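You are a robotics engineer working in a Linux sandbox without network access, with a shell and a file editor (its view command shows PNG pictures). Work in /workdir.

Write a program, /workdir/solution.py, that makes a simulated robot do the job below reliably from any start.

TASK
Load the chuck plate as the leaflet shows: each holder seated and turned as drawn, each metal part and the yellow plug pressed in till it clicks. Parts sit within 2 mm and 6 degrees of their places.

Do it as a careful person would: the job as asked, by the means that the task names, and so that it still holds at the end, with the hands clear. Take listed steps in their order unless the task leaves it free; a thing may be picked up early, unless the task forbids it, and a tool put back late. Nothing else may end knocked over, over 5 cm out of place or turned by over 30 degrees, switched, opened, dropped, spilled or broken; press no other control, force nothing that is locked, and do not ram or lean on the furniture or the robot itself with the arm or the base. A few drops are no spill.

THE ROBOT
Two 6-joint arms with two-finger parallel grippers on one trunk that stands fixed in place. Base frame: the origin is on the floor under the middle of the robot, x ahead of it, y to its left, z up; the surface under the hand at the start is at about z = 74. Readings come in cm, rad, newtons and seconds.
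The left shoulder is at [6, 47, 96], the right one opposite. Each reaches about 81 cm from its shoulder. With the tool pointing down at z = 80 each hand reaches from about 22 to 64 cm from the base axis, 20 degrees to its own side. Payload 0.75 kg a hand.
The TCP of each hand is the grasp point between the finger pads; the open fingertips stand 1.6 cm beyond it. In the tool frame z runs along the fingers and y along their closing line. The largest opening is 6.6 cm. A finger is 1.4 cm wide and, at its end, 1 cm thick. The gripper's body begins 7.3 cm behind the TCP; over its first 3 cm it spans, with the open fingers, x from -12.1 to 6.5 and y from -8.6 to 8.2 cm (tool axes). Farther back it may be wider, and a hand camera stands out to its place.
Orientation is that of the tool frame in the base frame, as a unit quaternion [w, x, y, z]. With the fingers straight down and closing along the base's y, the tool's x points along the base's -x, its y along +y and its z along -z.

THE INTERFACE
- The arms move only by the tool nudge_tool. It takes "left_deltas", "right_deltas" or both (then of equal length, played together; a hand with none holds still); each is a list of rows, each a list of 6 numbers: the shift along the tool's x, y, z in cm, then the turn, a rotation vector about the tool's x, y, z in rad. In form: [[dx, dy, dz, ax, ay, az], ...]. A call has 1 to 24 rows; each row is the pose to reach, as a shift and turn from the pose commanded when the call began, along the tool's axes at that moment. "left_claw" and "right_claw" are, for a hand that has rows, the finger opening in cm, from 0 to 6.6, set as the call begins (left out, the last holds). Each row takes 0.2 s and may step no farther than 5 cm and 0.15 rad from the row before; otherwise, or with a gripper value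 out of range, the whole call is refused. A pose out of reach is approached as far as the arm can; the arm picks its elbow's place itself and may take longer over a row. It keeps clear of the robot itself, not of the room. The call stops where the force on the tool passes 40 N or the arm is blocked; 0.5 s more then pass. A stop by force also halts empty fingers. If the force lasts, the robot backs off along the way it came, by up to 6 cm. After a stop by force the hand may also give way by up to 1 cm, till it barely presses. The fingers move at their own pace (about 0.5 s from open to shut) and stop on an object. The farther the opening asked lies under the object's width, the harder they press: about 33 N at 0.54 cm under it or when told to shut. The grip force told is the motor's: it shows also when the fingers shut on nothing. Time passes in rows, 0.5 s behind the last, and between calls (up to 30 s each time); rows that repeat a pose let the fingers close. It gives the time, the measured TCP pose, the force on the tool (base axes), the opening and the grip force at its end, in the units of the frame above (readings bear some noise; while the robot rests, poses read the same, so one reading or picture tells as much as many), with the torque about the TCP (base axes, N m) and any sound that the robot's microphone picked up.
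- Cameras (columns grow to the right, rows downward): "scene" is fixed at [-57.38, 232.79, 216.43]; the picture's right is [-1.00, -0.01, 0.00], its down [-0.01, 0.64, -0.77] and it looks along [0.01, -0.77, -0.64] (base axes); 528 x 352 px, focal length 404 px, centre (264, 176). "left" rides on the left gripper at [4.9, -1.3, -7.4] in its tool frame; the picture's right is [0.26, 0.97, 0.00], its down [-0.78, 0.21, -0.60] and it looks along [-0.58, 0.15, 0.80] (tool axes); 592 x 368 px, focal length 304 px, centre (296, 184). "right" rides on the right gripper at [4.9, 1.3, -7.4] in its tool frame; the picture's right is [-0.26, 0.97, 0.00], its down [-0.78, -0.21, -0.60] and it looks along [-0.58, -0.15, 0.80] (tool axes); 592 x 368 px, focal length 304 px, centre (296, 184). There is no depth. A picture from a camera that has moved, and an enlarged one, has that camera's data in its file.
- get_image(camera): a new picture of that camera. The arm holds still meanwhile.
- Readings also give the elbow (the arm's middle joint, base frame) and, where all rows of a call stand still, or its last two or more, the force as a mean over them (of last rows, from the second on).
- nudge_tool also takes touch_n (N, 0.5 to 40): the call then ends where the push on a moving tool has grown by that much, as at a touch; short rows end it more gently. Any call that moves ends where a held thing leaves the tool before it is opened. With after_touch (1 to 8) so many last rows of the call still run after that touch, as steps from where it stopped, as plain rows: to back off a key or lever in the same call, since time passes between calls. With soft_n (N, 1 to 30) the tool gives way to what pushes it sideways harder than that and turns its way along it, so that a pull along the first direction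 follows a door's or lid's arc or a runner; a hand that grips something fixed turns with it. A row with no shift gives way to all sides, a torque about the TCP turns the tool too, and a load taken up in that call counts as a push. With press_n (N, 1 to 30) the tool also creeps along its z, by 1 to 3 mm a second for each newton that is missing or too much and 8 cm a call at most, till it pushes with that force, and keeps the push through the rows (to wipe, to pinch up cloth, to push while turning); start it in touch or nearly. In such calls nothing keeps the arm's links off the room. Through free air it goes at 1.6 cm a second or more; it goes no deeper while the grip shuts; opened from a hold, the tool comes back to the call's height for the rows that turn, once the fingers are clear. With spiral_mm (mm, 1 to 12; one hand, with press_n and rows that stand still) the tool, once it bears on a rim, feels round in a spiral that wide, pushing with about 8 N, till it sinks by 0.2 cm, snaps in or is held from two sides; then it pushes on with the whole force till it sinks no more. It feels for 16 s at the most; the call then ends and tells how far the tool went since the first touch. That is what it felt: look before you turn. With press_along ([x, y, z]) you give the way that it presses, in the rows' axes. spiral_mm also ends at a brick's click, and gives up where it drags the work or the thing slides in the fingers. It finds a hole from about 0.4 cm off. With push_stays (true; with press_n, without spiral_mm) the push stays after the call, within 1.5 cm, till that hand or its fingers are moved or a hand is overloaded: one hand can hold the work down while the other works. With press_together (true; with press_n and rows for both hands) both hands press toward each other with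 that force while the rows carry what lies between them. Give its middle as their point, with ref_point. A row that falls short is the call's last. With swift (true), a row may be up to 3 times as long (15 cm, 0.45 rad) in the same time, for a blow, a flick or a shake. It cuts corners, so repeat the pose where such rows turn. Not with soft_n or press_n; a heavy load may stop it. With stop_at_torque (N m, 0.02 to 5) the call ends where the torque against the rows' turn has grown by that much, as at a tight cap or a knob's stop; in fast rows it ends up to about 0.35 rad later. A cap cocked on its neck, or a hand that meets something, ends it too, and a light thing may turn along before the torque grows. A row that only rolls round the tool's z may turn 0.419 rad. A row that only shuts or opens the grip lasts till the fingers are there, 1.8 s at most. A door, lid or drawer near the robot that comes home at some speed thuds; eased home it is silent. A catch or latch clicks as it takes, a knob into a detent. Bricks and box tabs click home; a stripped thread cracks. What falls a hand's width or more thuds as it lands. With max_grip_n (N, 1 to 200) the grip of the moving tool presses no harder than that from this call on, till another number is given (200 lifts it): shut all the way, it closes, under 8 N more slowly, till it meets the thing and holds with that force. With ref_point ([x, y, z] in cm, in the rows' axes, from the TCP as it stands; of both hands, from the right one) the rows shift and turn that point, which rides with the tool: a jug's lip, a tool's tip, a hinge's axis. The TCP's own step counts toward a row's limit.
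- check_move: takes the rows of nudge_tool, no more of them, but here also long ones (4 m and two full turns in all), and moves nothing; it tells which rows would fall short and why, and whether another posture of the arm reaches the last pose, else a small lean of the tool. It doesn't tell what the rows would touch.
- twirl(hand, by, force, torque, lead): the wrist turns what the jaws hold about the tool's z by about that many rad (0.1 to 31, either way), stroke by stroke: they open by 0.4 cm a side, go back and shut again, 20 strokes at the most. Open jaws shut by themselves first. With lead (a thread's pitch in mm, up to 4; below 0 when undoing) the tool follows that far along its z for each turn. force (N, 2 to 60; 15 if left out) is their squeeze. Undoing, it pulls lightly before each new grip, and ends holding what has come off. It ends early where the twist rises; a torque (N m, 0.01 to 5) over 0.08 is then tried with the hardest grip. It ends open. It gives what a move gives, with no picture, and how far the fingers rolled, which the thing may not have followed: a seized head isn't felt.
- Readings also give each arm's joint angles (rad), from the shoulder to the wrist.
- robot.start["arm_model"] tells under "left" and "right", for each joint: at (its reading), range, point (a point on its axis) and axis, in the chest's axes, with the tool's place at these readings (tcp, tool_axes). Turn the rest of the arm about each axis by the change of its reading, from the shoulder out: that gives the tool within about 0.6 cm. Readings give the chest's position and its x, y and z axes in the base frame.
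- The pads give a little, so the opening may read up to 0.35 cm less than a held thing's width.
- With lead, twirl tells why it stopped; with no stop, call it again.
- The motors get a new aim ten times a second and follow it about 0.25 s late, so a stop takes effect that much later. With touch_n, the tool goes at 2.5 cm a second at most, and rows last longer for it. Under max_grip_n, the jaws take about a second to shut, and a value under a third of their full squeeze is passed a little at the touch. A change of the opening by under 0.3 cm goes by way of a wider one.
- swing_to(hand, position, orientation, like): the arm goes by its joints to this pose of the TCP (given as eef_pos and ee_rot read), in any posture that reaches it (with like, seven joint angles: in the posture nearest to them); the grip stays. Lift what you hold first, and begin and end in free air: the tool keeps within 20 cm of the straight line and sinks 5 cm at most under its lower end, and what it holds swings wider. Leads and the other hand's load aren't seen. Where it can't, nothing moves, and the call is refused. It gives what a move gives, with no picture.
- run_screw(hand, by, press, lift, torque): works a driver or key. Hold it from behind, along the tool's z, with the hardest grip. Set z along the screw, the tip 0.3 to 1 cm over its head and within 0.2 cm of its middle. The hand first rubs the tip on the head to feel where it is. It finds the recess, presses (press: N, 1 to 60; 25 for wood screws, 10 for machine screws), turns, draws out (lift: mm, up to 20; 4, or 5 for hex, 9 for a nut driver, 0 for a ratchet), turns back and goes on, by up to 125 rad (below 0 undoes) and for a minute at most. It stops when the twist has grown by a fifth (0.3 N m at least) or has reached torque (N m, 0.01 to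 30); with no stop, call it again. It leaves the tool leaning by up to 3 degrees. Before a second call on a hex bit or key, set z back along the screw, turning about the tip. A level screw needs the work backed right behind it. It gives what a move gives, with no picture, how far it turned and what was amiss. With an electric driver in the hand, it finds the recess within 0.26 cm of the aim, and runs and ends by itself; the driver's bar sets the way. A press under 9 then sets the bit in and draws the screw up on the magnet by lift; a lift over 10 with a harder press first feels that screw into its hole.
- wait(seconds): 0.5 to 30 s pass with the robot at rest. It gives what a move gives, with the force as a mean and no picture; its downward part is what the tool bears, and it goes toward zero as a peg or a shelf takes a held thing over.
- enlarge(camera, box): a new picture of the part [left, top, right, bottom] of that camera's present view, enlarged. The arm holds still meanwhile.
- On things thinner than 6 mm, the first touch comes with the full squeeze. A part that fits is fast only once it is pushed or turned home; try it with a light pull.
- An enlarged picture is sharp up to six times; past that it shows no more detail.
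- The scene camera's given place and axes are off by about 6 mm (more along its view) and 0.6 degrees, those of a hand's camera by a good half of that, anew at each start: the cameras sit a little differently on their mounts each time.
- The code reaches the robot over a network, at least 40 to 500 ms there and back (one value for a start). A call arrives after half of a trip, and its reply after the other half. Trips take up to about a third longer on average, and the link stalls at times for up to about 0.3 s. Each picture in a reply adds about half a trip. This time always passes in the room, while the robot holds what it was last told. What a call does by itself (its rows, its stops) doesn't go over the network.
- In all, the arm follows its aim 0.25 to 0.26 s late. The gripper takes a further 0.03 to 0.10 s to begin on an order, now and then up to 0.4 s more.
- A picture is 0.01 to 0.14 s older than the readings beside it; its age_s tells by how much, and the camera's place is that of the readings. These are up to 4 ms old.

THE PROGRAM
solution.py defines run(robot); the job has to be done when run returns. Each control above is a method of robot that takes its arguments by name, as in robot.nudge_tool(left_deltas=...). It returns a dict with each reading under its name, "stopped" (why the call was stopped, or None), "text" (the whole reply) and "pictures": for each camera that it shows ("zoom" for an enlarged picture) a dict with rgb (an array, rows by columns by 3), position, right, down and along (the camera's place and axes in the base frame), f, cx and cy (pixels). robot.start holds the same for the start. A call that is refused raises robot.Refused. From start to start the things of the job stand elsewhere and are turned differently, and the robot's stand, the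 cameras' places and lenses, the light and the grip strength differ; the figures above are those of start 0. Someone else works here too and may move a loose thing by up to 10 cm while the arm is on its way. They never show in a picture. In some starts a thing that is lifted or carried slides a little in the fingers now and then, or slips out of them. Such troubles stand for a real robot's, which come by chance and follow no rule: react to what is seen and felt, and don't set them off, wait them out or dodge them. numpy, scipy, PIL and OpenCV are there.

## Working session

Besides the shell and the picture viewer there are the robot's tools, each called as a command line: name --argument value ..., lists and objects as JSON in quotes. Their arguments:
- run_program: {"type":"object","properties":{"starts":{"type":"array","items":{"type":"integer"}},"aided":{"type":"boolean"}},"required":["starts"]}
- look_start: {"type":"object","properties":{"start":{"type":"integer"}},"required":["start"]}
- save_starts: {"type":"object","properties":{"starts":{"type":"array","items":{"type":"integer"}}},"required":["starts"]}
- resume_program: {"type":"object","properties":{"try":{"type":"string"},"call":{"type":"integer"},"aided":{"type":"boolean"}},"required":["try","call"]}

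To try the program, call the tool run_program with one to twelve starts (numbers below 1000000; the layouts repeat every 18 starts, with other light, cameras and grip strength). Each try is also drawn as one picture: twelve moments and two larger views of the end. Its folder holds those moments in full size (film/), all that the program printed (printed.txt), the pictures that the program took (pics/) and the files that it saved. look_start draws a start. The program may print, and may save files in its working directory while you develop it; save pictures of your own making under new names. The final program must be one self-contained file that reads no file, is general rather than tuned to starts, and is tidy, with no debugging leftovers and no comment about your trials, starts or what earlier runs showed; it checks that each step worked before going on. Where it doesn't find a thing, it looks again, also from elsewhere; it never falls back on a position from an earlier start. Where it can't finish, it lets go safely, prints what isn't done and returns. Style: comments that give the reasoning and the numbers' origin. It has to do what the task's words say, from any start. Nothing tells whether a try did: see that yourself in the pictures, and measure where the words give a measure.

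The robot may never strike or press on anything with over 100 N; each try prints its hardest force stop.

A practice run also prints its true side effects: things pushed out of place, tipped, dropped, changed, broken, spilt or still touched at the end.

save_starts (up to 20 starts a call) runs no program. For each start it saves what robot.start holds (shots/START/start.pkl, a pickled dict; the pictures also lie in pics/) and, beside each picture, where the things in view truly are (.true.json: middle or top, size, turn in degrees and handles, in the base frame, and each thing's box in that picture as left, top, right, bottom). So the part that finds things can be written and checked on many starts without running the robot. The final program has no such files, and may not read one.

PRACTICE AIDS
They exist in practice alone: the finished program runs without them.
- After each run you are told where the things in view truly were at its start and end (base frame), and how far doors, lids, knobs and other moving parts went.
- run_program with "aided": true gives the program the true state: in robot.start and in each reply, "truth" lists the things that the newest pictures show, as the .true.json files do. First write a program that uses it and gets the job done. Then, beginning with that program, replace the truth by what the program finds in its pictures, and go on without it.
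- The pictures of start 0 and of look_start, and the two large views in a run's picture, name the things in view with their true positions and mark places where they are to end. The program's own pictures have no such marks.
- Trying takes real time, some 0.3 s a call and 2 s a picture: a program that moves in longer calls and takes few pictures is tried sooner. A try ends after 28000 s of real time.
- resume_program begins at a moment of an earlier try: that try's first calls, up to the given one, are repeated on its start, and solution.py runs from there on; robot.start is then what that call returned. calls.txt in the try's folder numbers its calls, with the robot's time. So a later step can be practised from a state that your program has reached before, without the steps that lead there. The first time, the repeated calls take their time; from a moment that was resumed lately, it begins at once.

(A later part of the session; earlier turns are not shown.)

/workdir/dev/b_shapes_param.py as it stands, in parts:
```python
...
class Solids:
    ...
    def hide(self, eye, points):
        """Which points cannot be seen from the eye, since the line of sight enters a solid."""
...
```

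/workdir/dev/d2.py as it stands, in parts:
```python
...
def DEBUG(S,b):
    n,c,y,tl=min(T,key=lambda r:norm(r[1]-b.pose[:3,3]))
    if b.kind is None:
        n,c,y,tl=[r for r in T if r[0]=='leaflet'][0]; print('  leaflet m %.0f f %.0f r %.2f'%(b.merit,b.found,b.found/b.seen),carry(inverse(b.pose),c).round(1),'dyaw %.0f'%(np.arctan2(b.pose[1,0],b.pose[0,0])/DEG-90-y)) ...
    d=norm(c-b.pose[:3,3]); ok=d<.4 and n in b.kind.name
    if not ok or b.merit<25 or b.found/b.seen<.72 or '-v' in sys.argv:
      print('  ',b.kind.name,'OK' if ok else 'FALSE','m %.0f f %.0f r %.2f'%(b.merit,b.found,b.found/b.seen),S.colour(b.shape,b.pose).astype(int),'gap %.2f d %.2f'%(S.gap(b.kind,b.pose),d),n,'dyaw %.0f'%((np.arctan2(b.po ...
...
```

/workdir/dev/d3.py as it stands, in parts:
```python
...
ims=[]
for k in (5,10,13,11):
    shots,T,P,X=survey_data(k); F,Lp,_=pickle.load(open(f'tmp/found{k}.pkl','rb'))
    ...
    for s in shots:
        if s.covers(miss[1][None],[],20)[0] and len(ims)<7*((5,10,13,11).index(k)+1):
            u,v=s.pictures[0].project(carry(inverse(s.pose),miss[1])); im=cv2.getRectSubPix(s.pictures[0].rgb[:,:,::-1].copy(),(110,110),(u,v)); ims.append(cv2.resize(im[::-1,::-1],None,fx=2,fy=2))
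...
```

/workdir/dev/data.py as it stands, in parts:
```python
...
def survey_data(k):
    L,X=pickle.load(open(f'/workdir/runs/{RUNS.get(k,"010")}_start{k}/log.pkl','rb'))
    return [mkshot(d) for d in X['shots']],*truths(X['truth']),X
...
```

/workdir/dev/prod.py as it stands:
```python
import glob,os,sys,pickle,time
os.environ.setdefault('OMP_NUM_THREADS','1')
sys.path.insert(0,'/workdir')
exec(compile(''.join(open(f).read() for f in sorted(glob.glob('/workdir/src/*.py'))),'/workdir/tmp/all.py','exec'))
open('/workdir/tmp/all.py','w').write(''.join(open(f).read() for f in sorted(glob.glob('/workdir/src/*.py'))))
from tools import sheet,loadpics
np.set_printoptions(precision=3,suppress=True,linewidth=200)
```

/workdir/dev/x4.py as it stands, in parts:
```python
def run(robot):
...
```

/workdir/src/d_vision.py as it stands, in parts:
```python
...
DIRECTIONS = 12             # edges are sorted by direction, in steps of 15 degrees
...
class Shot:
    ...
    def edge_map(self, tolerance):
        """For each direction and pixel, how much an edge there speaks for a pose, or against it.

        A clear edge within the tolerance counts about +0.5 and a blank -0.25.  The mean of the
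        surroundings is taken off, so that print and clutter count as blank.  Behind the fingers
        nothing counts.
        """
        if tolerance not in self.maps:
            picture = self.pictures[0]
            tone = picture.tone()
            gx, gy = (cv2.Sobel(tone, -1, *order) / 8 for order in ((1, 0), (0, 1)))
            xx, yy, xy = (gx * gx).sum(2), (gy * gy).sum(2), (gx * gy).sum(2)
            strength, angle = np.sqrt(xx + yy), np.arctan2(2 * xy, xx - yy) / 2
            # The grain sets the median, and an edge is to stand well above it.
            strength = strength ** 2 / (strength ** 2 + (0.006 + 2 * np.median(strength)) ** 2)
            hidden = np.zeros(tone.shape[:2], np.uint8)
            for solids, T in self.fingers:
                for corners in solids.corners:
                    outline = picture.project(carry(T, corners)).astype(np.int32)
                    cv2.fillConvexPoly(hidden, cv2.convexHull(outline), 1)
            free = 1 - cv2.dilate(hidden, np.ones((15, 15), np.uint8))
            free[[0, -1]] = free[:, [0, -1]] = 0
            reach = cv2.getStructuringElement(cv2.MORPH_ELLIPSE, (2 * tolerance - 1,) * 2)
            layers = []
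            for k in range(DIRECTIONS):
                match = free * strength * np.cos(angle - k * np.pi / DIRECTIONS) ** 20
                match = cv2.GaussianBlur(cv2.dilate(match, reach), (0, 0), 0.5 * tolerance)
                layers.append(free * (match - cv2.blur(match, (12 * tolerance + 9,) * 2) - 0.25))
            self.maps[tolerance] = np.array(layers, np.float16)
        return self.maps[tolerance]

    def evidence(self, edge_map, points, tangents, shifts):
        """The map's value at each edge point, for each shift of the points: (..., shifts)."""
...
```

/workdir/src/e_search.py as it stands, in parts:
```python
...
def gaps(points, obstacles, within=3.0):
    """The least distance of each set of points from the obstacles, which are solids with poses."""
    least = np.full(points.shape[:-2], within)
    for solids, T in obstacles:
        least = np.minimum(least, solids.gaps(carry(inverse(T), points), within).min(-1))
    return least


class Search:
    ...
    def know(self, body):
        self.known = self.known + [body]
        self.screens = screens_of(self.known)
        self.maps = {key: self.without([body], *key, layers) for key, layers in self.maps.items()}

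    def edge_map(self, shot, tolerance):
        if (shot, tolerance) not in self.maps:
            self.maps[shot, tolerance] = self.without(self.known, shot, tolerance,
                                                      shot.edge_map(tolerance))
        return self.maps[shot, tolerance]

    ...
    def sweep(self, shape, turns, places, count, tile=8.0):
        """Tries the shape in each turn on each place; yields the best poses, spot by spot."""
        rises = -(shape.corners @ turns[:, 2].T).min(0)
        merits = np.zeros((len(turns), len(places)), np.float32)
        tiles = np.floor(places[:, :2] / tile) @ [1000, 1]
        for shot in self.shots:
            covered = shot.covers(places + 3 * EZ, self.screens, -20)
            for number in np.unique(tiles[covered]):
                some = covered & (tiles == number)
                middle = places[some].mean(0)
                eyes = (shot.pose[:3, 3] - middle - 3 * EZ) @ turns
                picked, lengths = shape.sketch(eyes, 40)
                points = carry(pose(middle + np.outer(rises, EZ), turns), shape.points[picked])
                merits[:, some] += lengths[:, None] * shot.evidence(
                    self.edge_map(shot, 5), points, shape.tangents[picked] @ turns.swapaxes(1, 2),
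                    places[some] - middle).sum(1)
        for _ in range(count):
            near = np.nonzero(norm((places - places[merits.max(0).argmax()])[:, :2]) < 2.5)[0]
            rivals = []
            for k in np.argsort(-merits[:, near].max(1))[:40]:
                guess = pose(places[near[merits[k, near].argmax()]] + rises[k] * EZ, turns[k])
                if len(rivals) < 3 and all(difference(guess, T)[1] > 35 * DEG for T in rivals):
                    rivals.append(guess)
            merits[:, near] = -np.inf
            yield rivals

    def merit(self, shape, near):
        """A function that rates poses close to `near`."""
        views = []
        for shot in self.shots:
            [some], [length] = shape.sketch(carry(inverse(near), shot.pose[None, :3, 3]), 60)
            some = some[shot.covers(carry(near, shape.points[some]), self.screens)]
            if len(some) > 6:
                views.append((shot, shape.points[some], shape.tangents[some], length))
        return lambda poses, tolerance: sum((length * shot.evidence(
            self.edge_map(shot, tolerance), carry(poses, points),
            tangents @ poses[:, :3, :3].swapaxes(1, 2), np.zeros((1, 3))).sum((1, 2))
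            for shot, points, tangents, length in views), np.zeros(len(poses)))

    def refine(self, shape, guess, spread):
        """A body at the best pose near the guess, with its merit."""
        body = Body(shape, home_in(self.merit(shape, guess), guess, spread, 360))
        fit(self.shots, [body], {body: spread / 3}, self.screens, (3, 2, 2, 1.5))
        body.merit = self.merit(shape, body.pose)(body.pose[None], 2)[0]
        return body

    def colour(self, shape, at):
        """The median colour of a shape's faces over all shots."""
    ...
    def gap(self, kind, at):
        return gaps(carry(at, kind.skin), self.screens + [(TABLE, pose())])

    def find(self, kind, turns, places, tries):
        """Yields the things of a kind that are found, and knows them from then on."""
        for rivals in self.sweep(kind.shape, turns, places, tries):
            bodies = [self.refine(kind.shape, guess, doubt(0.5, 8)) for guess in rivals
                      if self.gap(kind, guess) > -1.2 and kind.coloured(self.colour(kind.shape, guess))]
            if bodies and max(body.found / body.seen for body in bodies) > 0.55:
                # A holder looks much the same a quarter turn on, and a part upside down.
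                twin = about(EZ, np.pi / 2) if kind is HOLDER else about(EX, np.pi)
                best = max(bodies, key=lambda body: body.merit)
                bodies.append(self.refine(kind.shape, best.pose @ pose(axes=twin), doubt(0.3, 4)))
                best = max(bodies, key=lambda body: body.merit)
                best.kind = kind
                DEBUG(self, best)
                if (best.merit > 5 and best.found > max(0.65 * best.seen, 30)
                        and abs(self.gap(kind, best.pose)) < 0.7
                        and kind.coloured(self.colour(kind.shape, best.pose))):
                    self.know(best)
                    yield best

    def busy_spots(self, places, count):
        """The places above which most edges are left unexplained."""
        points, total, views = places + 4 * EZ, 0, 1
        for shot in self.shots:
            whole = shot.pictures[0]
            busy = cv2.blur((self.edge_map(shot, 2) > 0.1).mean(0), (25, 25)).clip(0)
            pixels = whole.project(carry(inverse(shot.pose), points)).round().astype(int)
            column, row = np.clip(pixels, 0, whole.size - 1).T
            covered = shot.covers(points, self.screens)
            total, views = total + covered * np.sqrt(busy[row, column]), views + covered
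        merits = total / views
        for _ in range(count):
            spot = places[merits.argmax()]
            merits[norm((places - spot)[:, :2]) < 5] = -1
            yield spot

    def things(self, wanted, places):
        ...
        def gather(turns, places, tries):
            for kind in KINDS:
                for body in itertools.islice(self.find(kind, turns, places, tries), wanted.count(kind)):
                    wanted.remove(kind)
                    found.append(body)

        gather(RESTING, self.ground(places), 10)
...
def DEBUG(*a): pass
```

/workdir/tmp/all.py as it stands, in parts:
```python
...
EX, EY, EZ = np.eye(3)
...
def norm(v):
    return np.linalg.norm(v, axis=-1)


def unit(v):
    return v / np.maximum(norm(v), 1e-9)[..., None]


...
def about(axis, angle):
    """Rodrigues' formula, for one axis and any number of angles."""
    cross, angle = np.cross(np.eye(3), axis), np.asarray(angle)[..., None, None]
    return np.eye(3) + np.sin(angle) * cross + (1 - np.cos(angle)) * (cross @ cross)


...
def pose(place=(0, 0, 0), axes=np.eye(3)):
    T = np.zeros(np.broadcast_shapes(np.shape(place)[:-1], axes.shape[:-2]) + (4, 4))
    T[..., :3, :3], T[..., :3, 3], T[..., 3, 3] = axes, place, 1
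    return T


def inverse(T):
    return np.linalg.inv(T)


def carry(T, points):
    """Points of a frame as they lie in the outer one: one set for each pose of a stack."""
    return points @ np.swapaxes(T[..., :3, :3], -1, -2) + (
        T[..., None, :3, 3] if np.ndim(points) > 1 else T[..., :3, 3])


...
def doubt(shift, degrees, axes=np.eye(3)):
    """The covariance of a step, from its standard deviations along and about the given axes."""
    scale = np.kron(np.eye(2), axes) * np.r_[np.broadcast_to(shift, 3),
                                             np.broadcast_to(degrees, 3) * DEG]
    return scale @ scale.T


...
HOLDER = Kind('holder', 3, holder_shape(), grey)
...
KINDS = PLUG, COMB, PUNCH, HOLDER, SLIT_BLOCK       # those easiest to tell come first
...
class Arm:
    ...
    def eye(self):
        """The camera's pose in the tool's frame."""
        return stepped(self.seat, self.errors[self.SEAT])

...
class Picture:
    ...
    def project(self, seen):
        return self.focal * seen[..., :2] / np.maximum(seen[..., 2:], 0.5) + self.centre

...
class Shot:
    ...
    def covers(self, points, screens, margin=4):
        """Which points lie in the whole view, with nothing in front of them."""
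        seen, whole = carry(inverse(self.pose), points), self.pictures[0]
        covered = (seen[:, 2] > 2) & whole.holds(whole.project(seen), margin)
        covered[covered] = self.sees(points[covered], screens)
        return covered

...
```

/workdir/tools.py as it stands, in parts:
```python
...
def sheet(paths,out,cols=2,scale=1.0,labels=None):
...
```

View /workdir/tmp/a.png

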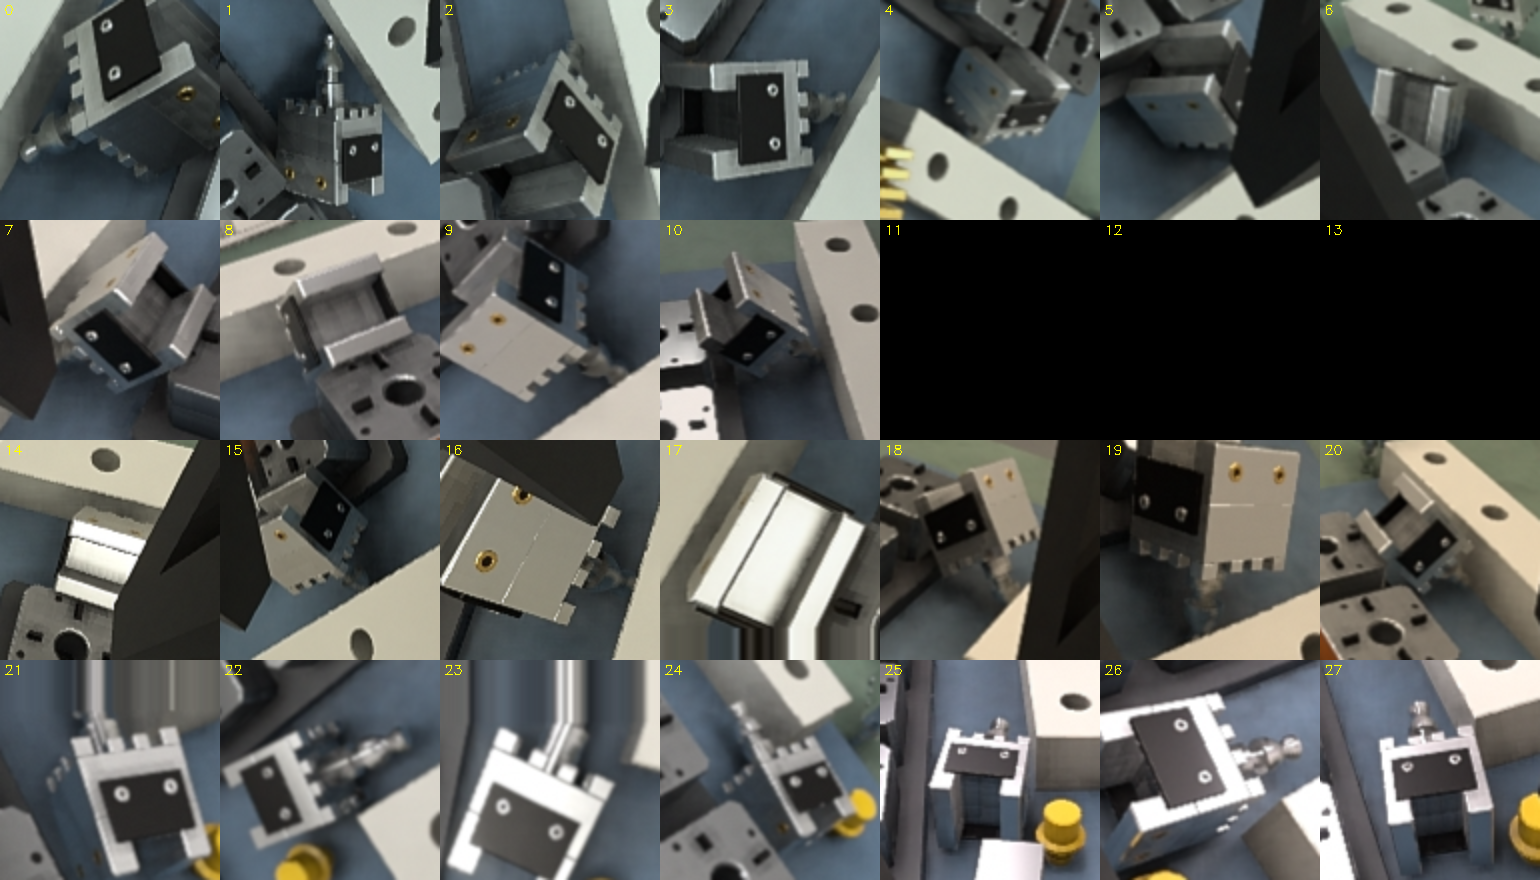

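```bash
cd /workdir && python - <<'E'
s=open('src/d_vision.py').read()
s=s.replace('''        """For each direction and pixel, how much an edge there speaks for a pose, or against it.

        A clear edge within the tolerance counts about +0.5 and a blank -0.25.  The mean of the
        surroundings is taken off, so that print and clutter count as blank.  Behind the fingers
        nothing counts.
        """''','''        """For each direction and pixel, how much an edge there speaks for a pose.

        A clear edge within the tolerance counts about 0.7.  The mean of the surroundings is taken
        off, so that print and clutter count no more than a blank, or what the fingers hide.
        """''')
s=s.replace("(12 * tolerance + 9,) * 2) - 0.25))","(12 * tolerance + 9,) * 2)))")
open('src/d_vision.py','w').write(s)
s=open('src/e_search.py').read()
s=s.replace("""        return lambda poses, tolerance: sum((length * shot.evidence(
            self.edge_map(shot, tolerance), carry(poses, points),
            tangents @ poses[:, :3, :3].swapaxes(1, 2), np.zeros((1, 3))).sum((1, 2))
            for shot, points, tangents, length in views), np.zeros(len(poses)))
""","""        # The mean over all edges in sight, but a few cm of them cannot make it high.
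        total = 20 + sum(length * len(points) for _, points, _, length in views)
        return lambda poses, tolerance: sum((length / total * shot.evidence(
            self.edge_map(shot, tolerance), carry(poses, points),
            tangents @ poses[:, :3, :3].swapaxes(1, 2), np.zeros((1, 3))).sum((1, 2))
            for shot, points, tangents, length in views), np.zeros(len(poses)))
""")
s=s.replace("best.merit > 5 and best.found > max(0.65 * best.seen, 30)","best.merit > 0.22 and best.found > max(0.6 * best.seen, 30)")
s=s.replace("busy = cv2.blur((self.edge_map(shot, 2) > 0.1).mean(0), (25, 25)).clip(0)","busy = cv2.blur((self.edge_map(shot, 2) > 0.35).mean(0), (25, 25)).clip(0)")
s=s.replace("        merits = total / views\n","        merits = total / views * (gaps(points[:, None], self.screens) > 2)\n")
open('src/e_search.py','w').write(s)
s=open('dev/d2.py').read()
s=s.replace("m %.0f","m %.2f").replace("b.merit<25 or b.found/b.seen<.72","b.merit<.29 or b.found/b.seen<.68")
open('dev/d2.py','w').write(s)
E
(python dev/d2.py 0 1 2 3 4 5 6 7 8 > tmp/o1.txt 2>&1 &  python dev/d2.py 9 10 11 12 13 14 15 16 17 > tmp/o2.txt 2>&1; wait); cat tmp/o1.txt tmp/o2.txt | grep -v leaflet;  cat tmp/o1.txt tmp/o2.txt | grep  leaflet | cut -c10-60 | paste - - - 
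```

```text
   holder OK m 0.29 f 716 r 0.83 [ 99 103 102] gap 0.02 d 0.10 holder dyaw -33 tilt 90/90
0 found 7 bad [] t 56
1 found 7 bad [] t 51
2 found 7 bad [] t 49
3 found 7 bad [] t 47
4 found 7 bad [] t 44
   holder OK m 0.28 f 589 r 0.75 [69 76 76] gap 0.00 d 0.11 holder dyaw -0 tilt 61/61
5 found 7 bad [] t 78
   dovetail punch FALSE m 0.12 f 207 r 0.56 [51 52 44] gap -0.75 d 3.05 holder dyaw -46 tilt 94/90
   holder OK m 0.25 f 819 r 0.79 [71 70 61] gap -0.02 d 0.13 holder dyaw 46 tilt 91/90
   holder FALSE m 0.08 f 169 r 0.56 [83 79 69] gap -1.09 d 3.99 holder dyaw 65 tilt 93/90
6 found 7 bad [] t 54
   holder OK m 0.26 f 672 r 0.74 [106  98  87] gap -0.02 d 0.09 holder dyaw 0 tilt 90/90
7 found 7 bad [] t 63
   holder FALSE m 0.32 f 197 r 0.61 [92 93 89] gap 0.06 d 0.55 holder dyaw 1 tilt 6/0
8 found 7 bad ['holder'] t 59
9 found 7 bad [] t 50
   holder FALSE m 0.28 f 238 r 0.57 [86 88 84] gap 0.09 d 0.79 holder dyaw 1 tilt 9/0
10 found 6 bad [] t 84
11 found 7 bad [] t 46
12 found 7 bad [] t 57
13 found 7 bad [] t 60
   holder OK m 0.26 f 672 r 0.75 [116 118 110] gap -0.02 d 0.09 holder dyaw -0 tilt 90/90
14 found 7 bad [] t 66
15 found 7 bad [] t 49
   holder OK m 0.24 f 494 r 0.70 [72 76 72] gap -0.05 d 0.10 holder dyaw -1 tilt 90/90
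   holder OK m 0.27 f 630 r 0.70 [74 76 72] gap 0.02 d 0.09 holder dyaw 13 tilt 89/90
16 found 6 bad [] t 76
17 found 7 bad [] t 46
 m 0.40 f 265 r 0.69 [ 9.2 -0.  13.2] dyaw 0	 m 0.40 f 233 r 0.62 [ 9.3 -0.  13.3] dyaw 0	 m 0.41 f 318 r 0.72 [ 9.2  0.1 13.3] dyaw 0
 m 0.42 f 345 r 0.77 [ 9.5 -0.1 13.1] dyaw 0	 m 0.39 f 224 r 0.59 [ 9.4  0.1 13.3] dyaw 0	 m 0.43 f 302 r 0.62 [ 9.3  0.1 13.2] dyaw 1
 m 0.42 f 283 r 0.71 [ 9.1  0.  13.2] dyaw -1	 m 0.41 f 329 r 0.77 [ 9.2  0.  13.2] dyaw 0	 m 0.45 f 260 r 0.77 [ 9.1  0.1 13.2] dyaw -0
 m 0.36 f 243 r 0.72 [ 9.3  0.  13.2] dyaw -0	 m 0.44 f 395 r 0.76 [ 9.1 -0.1 13.2] dyaw 0	 m 0.43 f 279 r 0.80 [ 9.3 -0.1 13.3] dyaw 0
 m 0.45 f 274 r 0.69 [ 9.1  0.1 13.2] dyaw 0	 m 0.34 f 327 r 0.70 [ 9.2 -0.  13.2] dyaw 0	 m 0.41 f 290 r 0.69 [ 8.9  0.  13.2] dyaw 0
 m 0.45 f 278 r 0.68 [ 9.4  0.1 13.2] dyaw 0	 m 0.41 f 242 r 0.67 [ 9.5 -0.3 13.2] dyaw 0	 m 0.44 f 321 r 0.82 [ 9.3 -0.1 13.2] dyaw -0
```

```bash
cd /workdir && python -c "
import cProfile,pstats,sys
sys.argv=['x','3']
cProfile.run(open('dev/d2.py').read(),'tmp/prof')
pstats.Stats('tmp/prof').sort_stats('cumtime').print_stats(22)
" | tail -26 | cut -c1-150
```

```text
   ncalls  tottime  percall  cumtime  percall filename:lineno(function)
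    386/1    0.007    0.000   48.970   48.970 {built-in method builtins.exec}
        1    0.000    0.000   35.734   35.734 /workdir/tmp/all.py:1000(things)
        1    0.000    0.000   35.729   35.729 /workdir/tmp/all.py:1004(gather)
       12    0.001    0.000   35.729    2.977 /workdir/tmp/all.py:965(find)
       17    1.640    0.096   21.591    1.270 /workdir/tmp/all.py:905(sweep)
       31    0.021    0.001   20.235    0.653 /workdir/tmp/all.py:946(refine)
     5561    2.453    0.000   12.832    0.002 /workdir/tmp/all.py:723(evidence)
       31    0.056    0.002   12.007    0.387 /workdir/tmp/all.py:814(home_in)
      217    0.001    0.000   11.872    0.055 /workdir/tmp/all.py:941(<lambda>)
      279    0.006    0.000   11.872    0.043 {built-in method builtins.sum}
     2039    0.359    0.000   11.865    0.006 /workdir/tmp/all.py:941(<genexpr>)
     5561    0.064    0.000   11.638    0.002 /workdir/tmp/all.py:876(edge_map)
3024/3015    0.002    0.000   11.236    0.004 {built-in method builtins.max}
        1    0.000    0.000   11.235   11.235 /workdir/tmp/all.py:1017(leaflet)
        4    0.000    0.000   11.234    2.808 /workdir/tmp/all.py:1021(<genexpr>)
       39    7.827    0.201   10.480    0.269 /workdir/tmp/all.py:693(edge_map)
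    30220    5.200    0.000    8.028    0.000 /workdir/tmp/all.py:146(entry)
     2444    0.067    0.000    6.017    0.002 /workdir/tmp/all.py:681(covers)
       31    0.244    0.008    5.844    0.189 /workdir/tmp/all.py:757(fit)
      342    1.122    0.003    5.791    0.017 /workdir/tmp/all.py:882(without)
     2444    0.044    0.000    5.646    0.002 /workdir/tmp/all.py:675(sees)
     4889    0.170    0.000    5.606    0.001 /workdir/tmp/all.py:651(first_met)
```

```bash
cd /workdir && python - <<'E'
s=open('src/d_vision.py').read()
s=s.replace("""            strength, angle = np.sqrt(xx + yy), np.arctan2(2 * xy, xx - yy) / 2
""","""            strength, angle = np.sqrt(xx + yy), np.arctan2(2 * xy, xx - yy) / 2
""")
s=s.replace("match = free * strength * np.cos(angle - k * np.pi / DIRECTIONS) ** 20","match = free * strength * cv2.pow(np.cos(angle - k * np.pi / DIRECTIONS), 20)")
open('src/d_vision.py','w').write(s)
s=open('src/e_search.py').read()
a=s.index("    def find(self"); b=s.index("    def busy_spots")
s=s[:a]+'''    def best_of(self, kind, guesses):
        """The thing that the guesses lead to, if its edges, colour and footing all agree."""
        shape, flat, loose = kind.shape, doubt([0.5, 0.5, 0.1], [1, 1, 8]), doubt(0.4, 7)
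        bodies = [self.refine(shape, guess, flat if np.abs(guess[2, :3]).max() > 0.999 else loose)
                  for guess in guesses
                  if self.gap(kind, guess) > -1.2 and kind.coloured(self.colour(shape, guess))]
        if not bodies or max(body.merit for body in bodies) < 0.12:
            return None
        # A holder looks much the same a quarter turn on, and a part upside down.
        twin = about(EZ, np.pi / 2) if kind is HOLDER else about(EX, np.pi)
        for axes, spread in ((np.eye(3), loose), (twin, loose / 9), (np.eye(3), loose)):
            best = max(bodies, key=lambda body: body.merit)
            bodies.append(self.refine(shape, best.pose @ pose(axes=axes), spread))
        best = max(bodies, key=lambda body: body.merit)
        best.kind = kind
        DEBUG(self, best)
        # True matches have a merit of 0.24 or more and about 0.75 of their edges found.
        if (best.merit > 0.2 and best.found > max(0.62 * best.seen, 30)
                and abs(self.gap(kind, best.pose)) < 0.6
                and kind.coloured(self.colour(shape, best.pose))):
            return best

'''+s[b:]
s=s.replace('''            for kind in KINDS:
                for body in itertools.islice(self.find(kind, turns, places, tries), wanted.count(kind)):
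                    wanted.remove(kind)
                    found.append(body)
''','''            for kind in sorted(set(wanted), key=KINDS.index):
                for guesses in self.sweep(kind.shape, turns, places, tries):
                    body = self.best_of(kind, guesses)
                    if body:
                        self.know(body)
                        found.append(body)
                        wanted.remove(kind)
                    if kind not in wanted:
                        break
''')
open('src/e_search.py','w').write(s)
E
(python dev/d2.py 0 1 2 3 4 5 6 7 8 > tmp/o1.txt 2>&1 &  python dev/d2.py 9 10 11 12 13 14 15 16 17 > tmp/o2.txt 2>&1; wait); cat tmp/o1.txt tmp/o2.txt | grep -v leaflet
```

```text
   holder OK m 0.29 f 714 r 0.82 [ 99 103 102] gap 0.01 d 0.10 holder dyaw -50 tilt 90/90
   holder OK m 0.28 f 541 r 0.79 [101 104 106] gap 0.04 d 0.06 holder dyaw -80 tilt 90/90
0 found 7 bad [] t 71
1 found 7 bad [] t 57
2 found 7 bad [] t 55
3 found 7 bad [] t 47
4 found 7 bad [] t 43
   holder OK m 0.26 f 593 r 0.76 [69 76 76] gap -0.02 d 0.08 holder dyaw -0 tilt 61/61
5 found 7 bad [] t 62
   holder OK m 0.24 f 828 r 0.80 [71 70 62] gap -0.02 d 0.12 holder dyaw 48 tilt 91/90
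6 found 7 bad [] t 52
   holder OK m 0.26 f 671 r 0.74 [106  99  88] gap -0.02 d 0.08 holder dyaw 0 tilt 90/90
7 found 7 bad [] t 42
8 found 7 bad [] t 47
9 found 7 bad [] t 66
10 found 6 bad [] t 93
11 found 7 bad [] t 53
   plug FALSE m 0.18 f 95 r 0.42 [121 108  57] gap 0.39 d 2.76 comb dyaw 65 tilt 78/90
12 found 7 bad [] t 60
   dovetail punch FALSE m 0.19 f 195 r 0.48 [46 54 55] gap 0.08 d 1.21 slit block dyaw -1 tilt 0/0
13 found 7 bad [] t 54
   holder OK m 0.26 f 668 r 0.75 [116 118 110] gap -0.02 d 0.08 holder dyaw -0 tilt 90/90
14 found 7 bad [] t 51
   slit block FALSE m 0.16 f 67 r 0.34 [88 80 69] gap -1.18 d 21.69 comb dyaw -64 tilt 83/0
15 found 7 bad [] t 49
   holder OK m 0.24 f 495 r 0.70 [72 76 72] gap 0.01 d 0.12 holder dyaw -1 tilt 90/90
   holder OK m 0.27 f 641 r 0.72 [74 77 74] gap 0.03 d 0.05 holder dyaw 53 tilt 90/90
   holder FALSE m 0.15 f 232 r 0.44 [69 77 72] gap 0.51 d 4.04 holder dyaw -2 tilt 177/0
   holder FALSE m 0.17 f 207 r 0.43 [66 76 69] gap 0.58 d 3.20 holder dyaw -2 tilt 86/0
16 found 6 bad [] t 70
   holder OK m 0.29 f 579 r 0.83 [58 53 47] gap 0.02 d 0.02 holder dyaw -0 tilt 90/90
17 found 7 bad [] t 51
```

```bash
cd /workdir && sed -i 's/for k in (5,10,13,11)/for k in (10,16)/; s/(5,10,13,11).index/(10,16).index/; s/m %.0f/m %.2f/' dev/d3.py && python dev/d3.py
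```

```text
10 ('holder', array([ 8.8, 13.9,  4. ]), 180.0, 44)
[array([33.,  1.]), array([10., 15.]), array([  0., -50.]), array([ 33., -49.]), array([ 13., -47.]), array([31., 20.])]
   [10.    14.     4.398] gap -1.7 [72. 74. 75.] m 0.30 r 0.79 [ 8.897 13.851  4.002] tilt 44 gap 0.06
   [11.    13.     3.684] gap -1.1 [69. 69. 70.] m 0.04 r 0.36 [11.015 13.566  3.21 ] tilt 102 gap -1.49
   [11.    12.     3.551] gap -1.3 [63. 66. 68.] m 0.03 r 0.30 [10.544 12.633  3.47 ] tilt 98 gap -1.22
16 ('holder', array([17.3, 30.3,  4. ]), -12.0, 0)
[array([16., 32.]), array([21., 31.]), array([ 14., -50.]), array([35.,  1.]), array([15., 41.]), array([  0., -49.])]
   [17.  28.   5.8] gap 0.2 [67. 73. 69.] m 0.08 r 0.44 [16.919 28.325  5.907] tilt 98 gap 0.27
   [17.    28.     6.684] gap 0.0 [66. 74. 69.] m 0.11 r 0.43 [16.836 28.396  6.724] tilt 107 gap -0.00
   [17.   30.    7.98] gap 0.3 [66. 75. 69.] m 0.14 r 0.43 [17.625 30.457  8.401] tilt 172 gap 0.46
```

View /workdir/tmp/a.png

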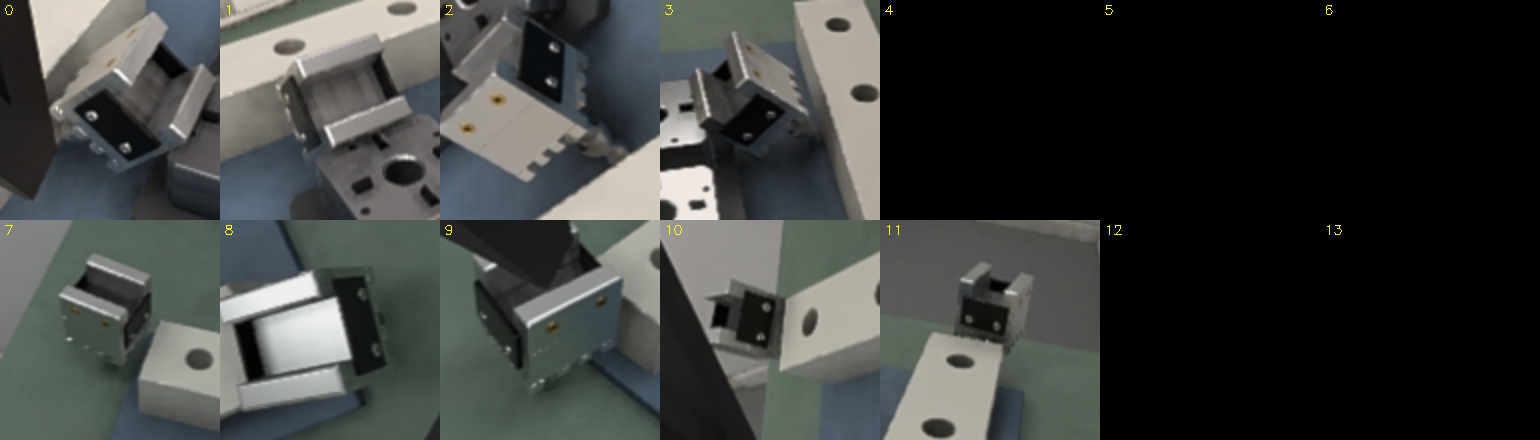

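```bash
cd /workdir && python - <<'E'
s=open('src/e_search.py').read()
s=s.replace("covered = shot.covers(places + 3 * EZ, self.screens, -20)","covered = shot.covers(places + 8 * EZ, self.screens, -20) | shot.covers(places + 2 * EZ, self.screens)")
s=s.replace("self.gap(kind, guess) > -1.2","self.gap(kind, guess) > -2")
s=s.replace("""            if len(rivals) < 3 and""","""            if len(rivals) < 4 and""")
open('src/e_search.py','w').write(s)
E
(python dev/d2.py 0 1 2 3 4 5 6 7 8 > tmp/o1.txt 2>&1 &  python dev/d2.py 9 10 11 12 13 14 15 16 17 > tmp/o2.txt 2>&1; wait); cat tmp/o1.txt tmp/o2.txt | grep -v -e leaflet -e OK
```

```text
0 found 7 bad [] t 48
1 found 7 bad [] t 40
2 found 7 bad [] t 51
3 found 7 bad [] t 57
4 found 7 bad [] t 46
5 found 7 bad [] t 62
6 found 7 bad [] t 51
7 found 7 bad [] t 52
8 found 7 bad [] t 41
9 found 7 bad [] t 45
10 found 7 bad [] t 67
11 found 7 bad [] t 60
   plug FALSE m 0.19 f 94 r 0.45 [126 109  58] gap 0.47 d 2.68 comb dyaw -39 tilt 99/90
12 found 7 bad [] t 52
   dovetail punch FALSE m 0.19 f 191 r 0.47 [46 53 55] gap 0.07 d 1.22 slit block dyaw -0 tilt 0/0
13 found 7 bad [] t 58
14 found 7 bad [] t 51
   slit block FALSE m 0.16 f 72 r 0.37 [89 80 70] gap -1.20 d 21.80 comb dyaw -63 tilt 85/0
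15 found 7 bad [] t 60
16 found 7 bad [] t 52
17 found 7 bad [] t 44
```

```bash
cd /workdir
cat > dev/v2.py <<'E'
exec(open('dev/prod.py').read()); exec(open('dev/data.py').read())
ims=[]
for k in range(18):
    shots,T,P,X=survey_data(k); F,Lp,_=pickle.load(open(f'tmp/found{k}.pkl','rb'))
    vv,uu=np.mgrid[29.7:0:-1/14,21:-21:-1/14]; pts=carry(Lp,np.stack([vv*13.4/29.7,uu,vv*26.5/29.7],-1).reshape(-1,3))
    out=np.zeros((len(pts),3),np.uint8); q=np.zeros(len(pts)); n=Lp[:3,:3]@np.array([-.89,0,.45])
    for s in shots:
        seen=carry(inverse(s.pose),pts); p=s.pictures[0]; px=p.project(seen).astype(np.float32)
        w=s.covers(pts,[])*(unit(s.pose[:3,3]-pts)@n)/norm(seen)**2
        im=cv2.remap(p.rgb,px.reshape(*uu.shape,2),None,cv2.INTER_CUBIC).reshape(-1,3); m=w>q; out[m]=im[m]; q[m]=w[m]
    ims.append(out.reshape(*uu.shape,3)[:,:,::-1].copy())
    if k==0: print([ (t['name'],t['centre']) for L in X['truth'] for t in L or [] if 'leaflet' in t['name']][:4])
sheet(ims,'tmp/a.png',4,0.7)
E
python dev/v2.py; ls tmp pics | head -50
```

```text
[('chuck plate leaflet', [80.3, 10.0, 87.3]), ('chuck plate leaflet', [80.3, 10.0, 87.3]), ('chuck plate leaflet', [80.3, 10.0, 87.3]), ('chuck plate leaflet', [80.3, 10.0, 87.3])]
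pics:

tmp:
T.pkl
T2.pkl
a.png
all.py
b.png
c.png
found0.pkl
found1.pkl
found10.pkl
found11.pkl
found12.pkl
found13.pkl
found14.pkl
found15.pkl
found16.pkl
found17.pkl
found2.pkl
found3.pkl
found4.pkl
found5.pkl
found6.pkl
found7.pkl
found8.pkl
found9.pkl
k.py
o1.txt
o2.txt
prof
r.py
```

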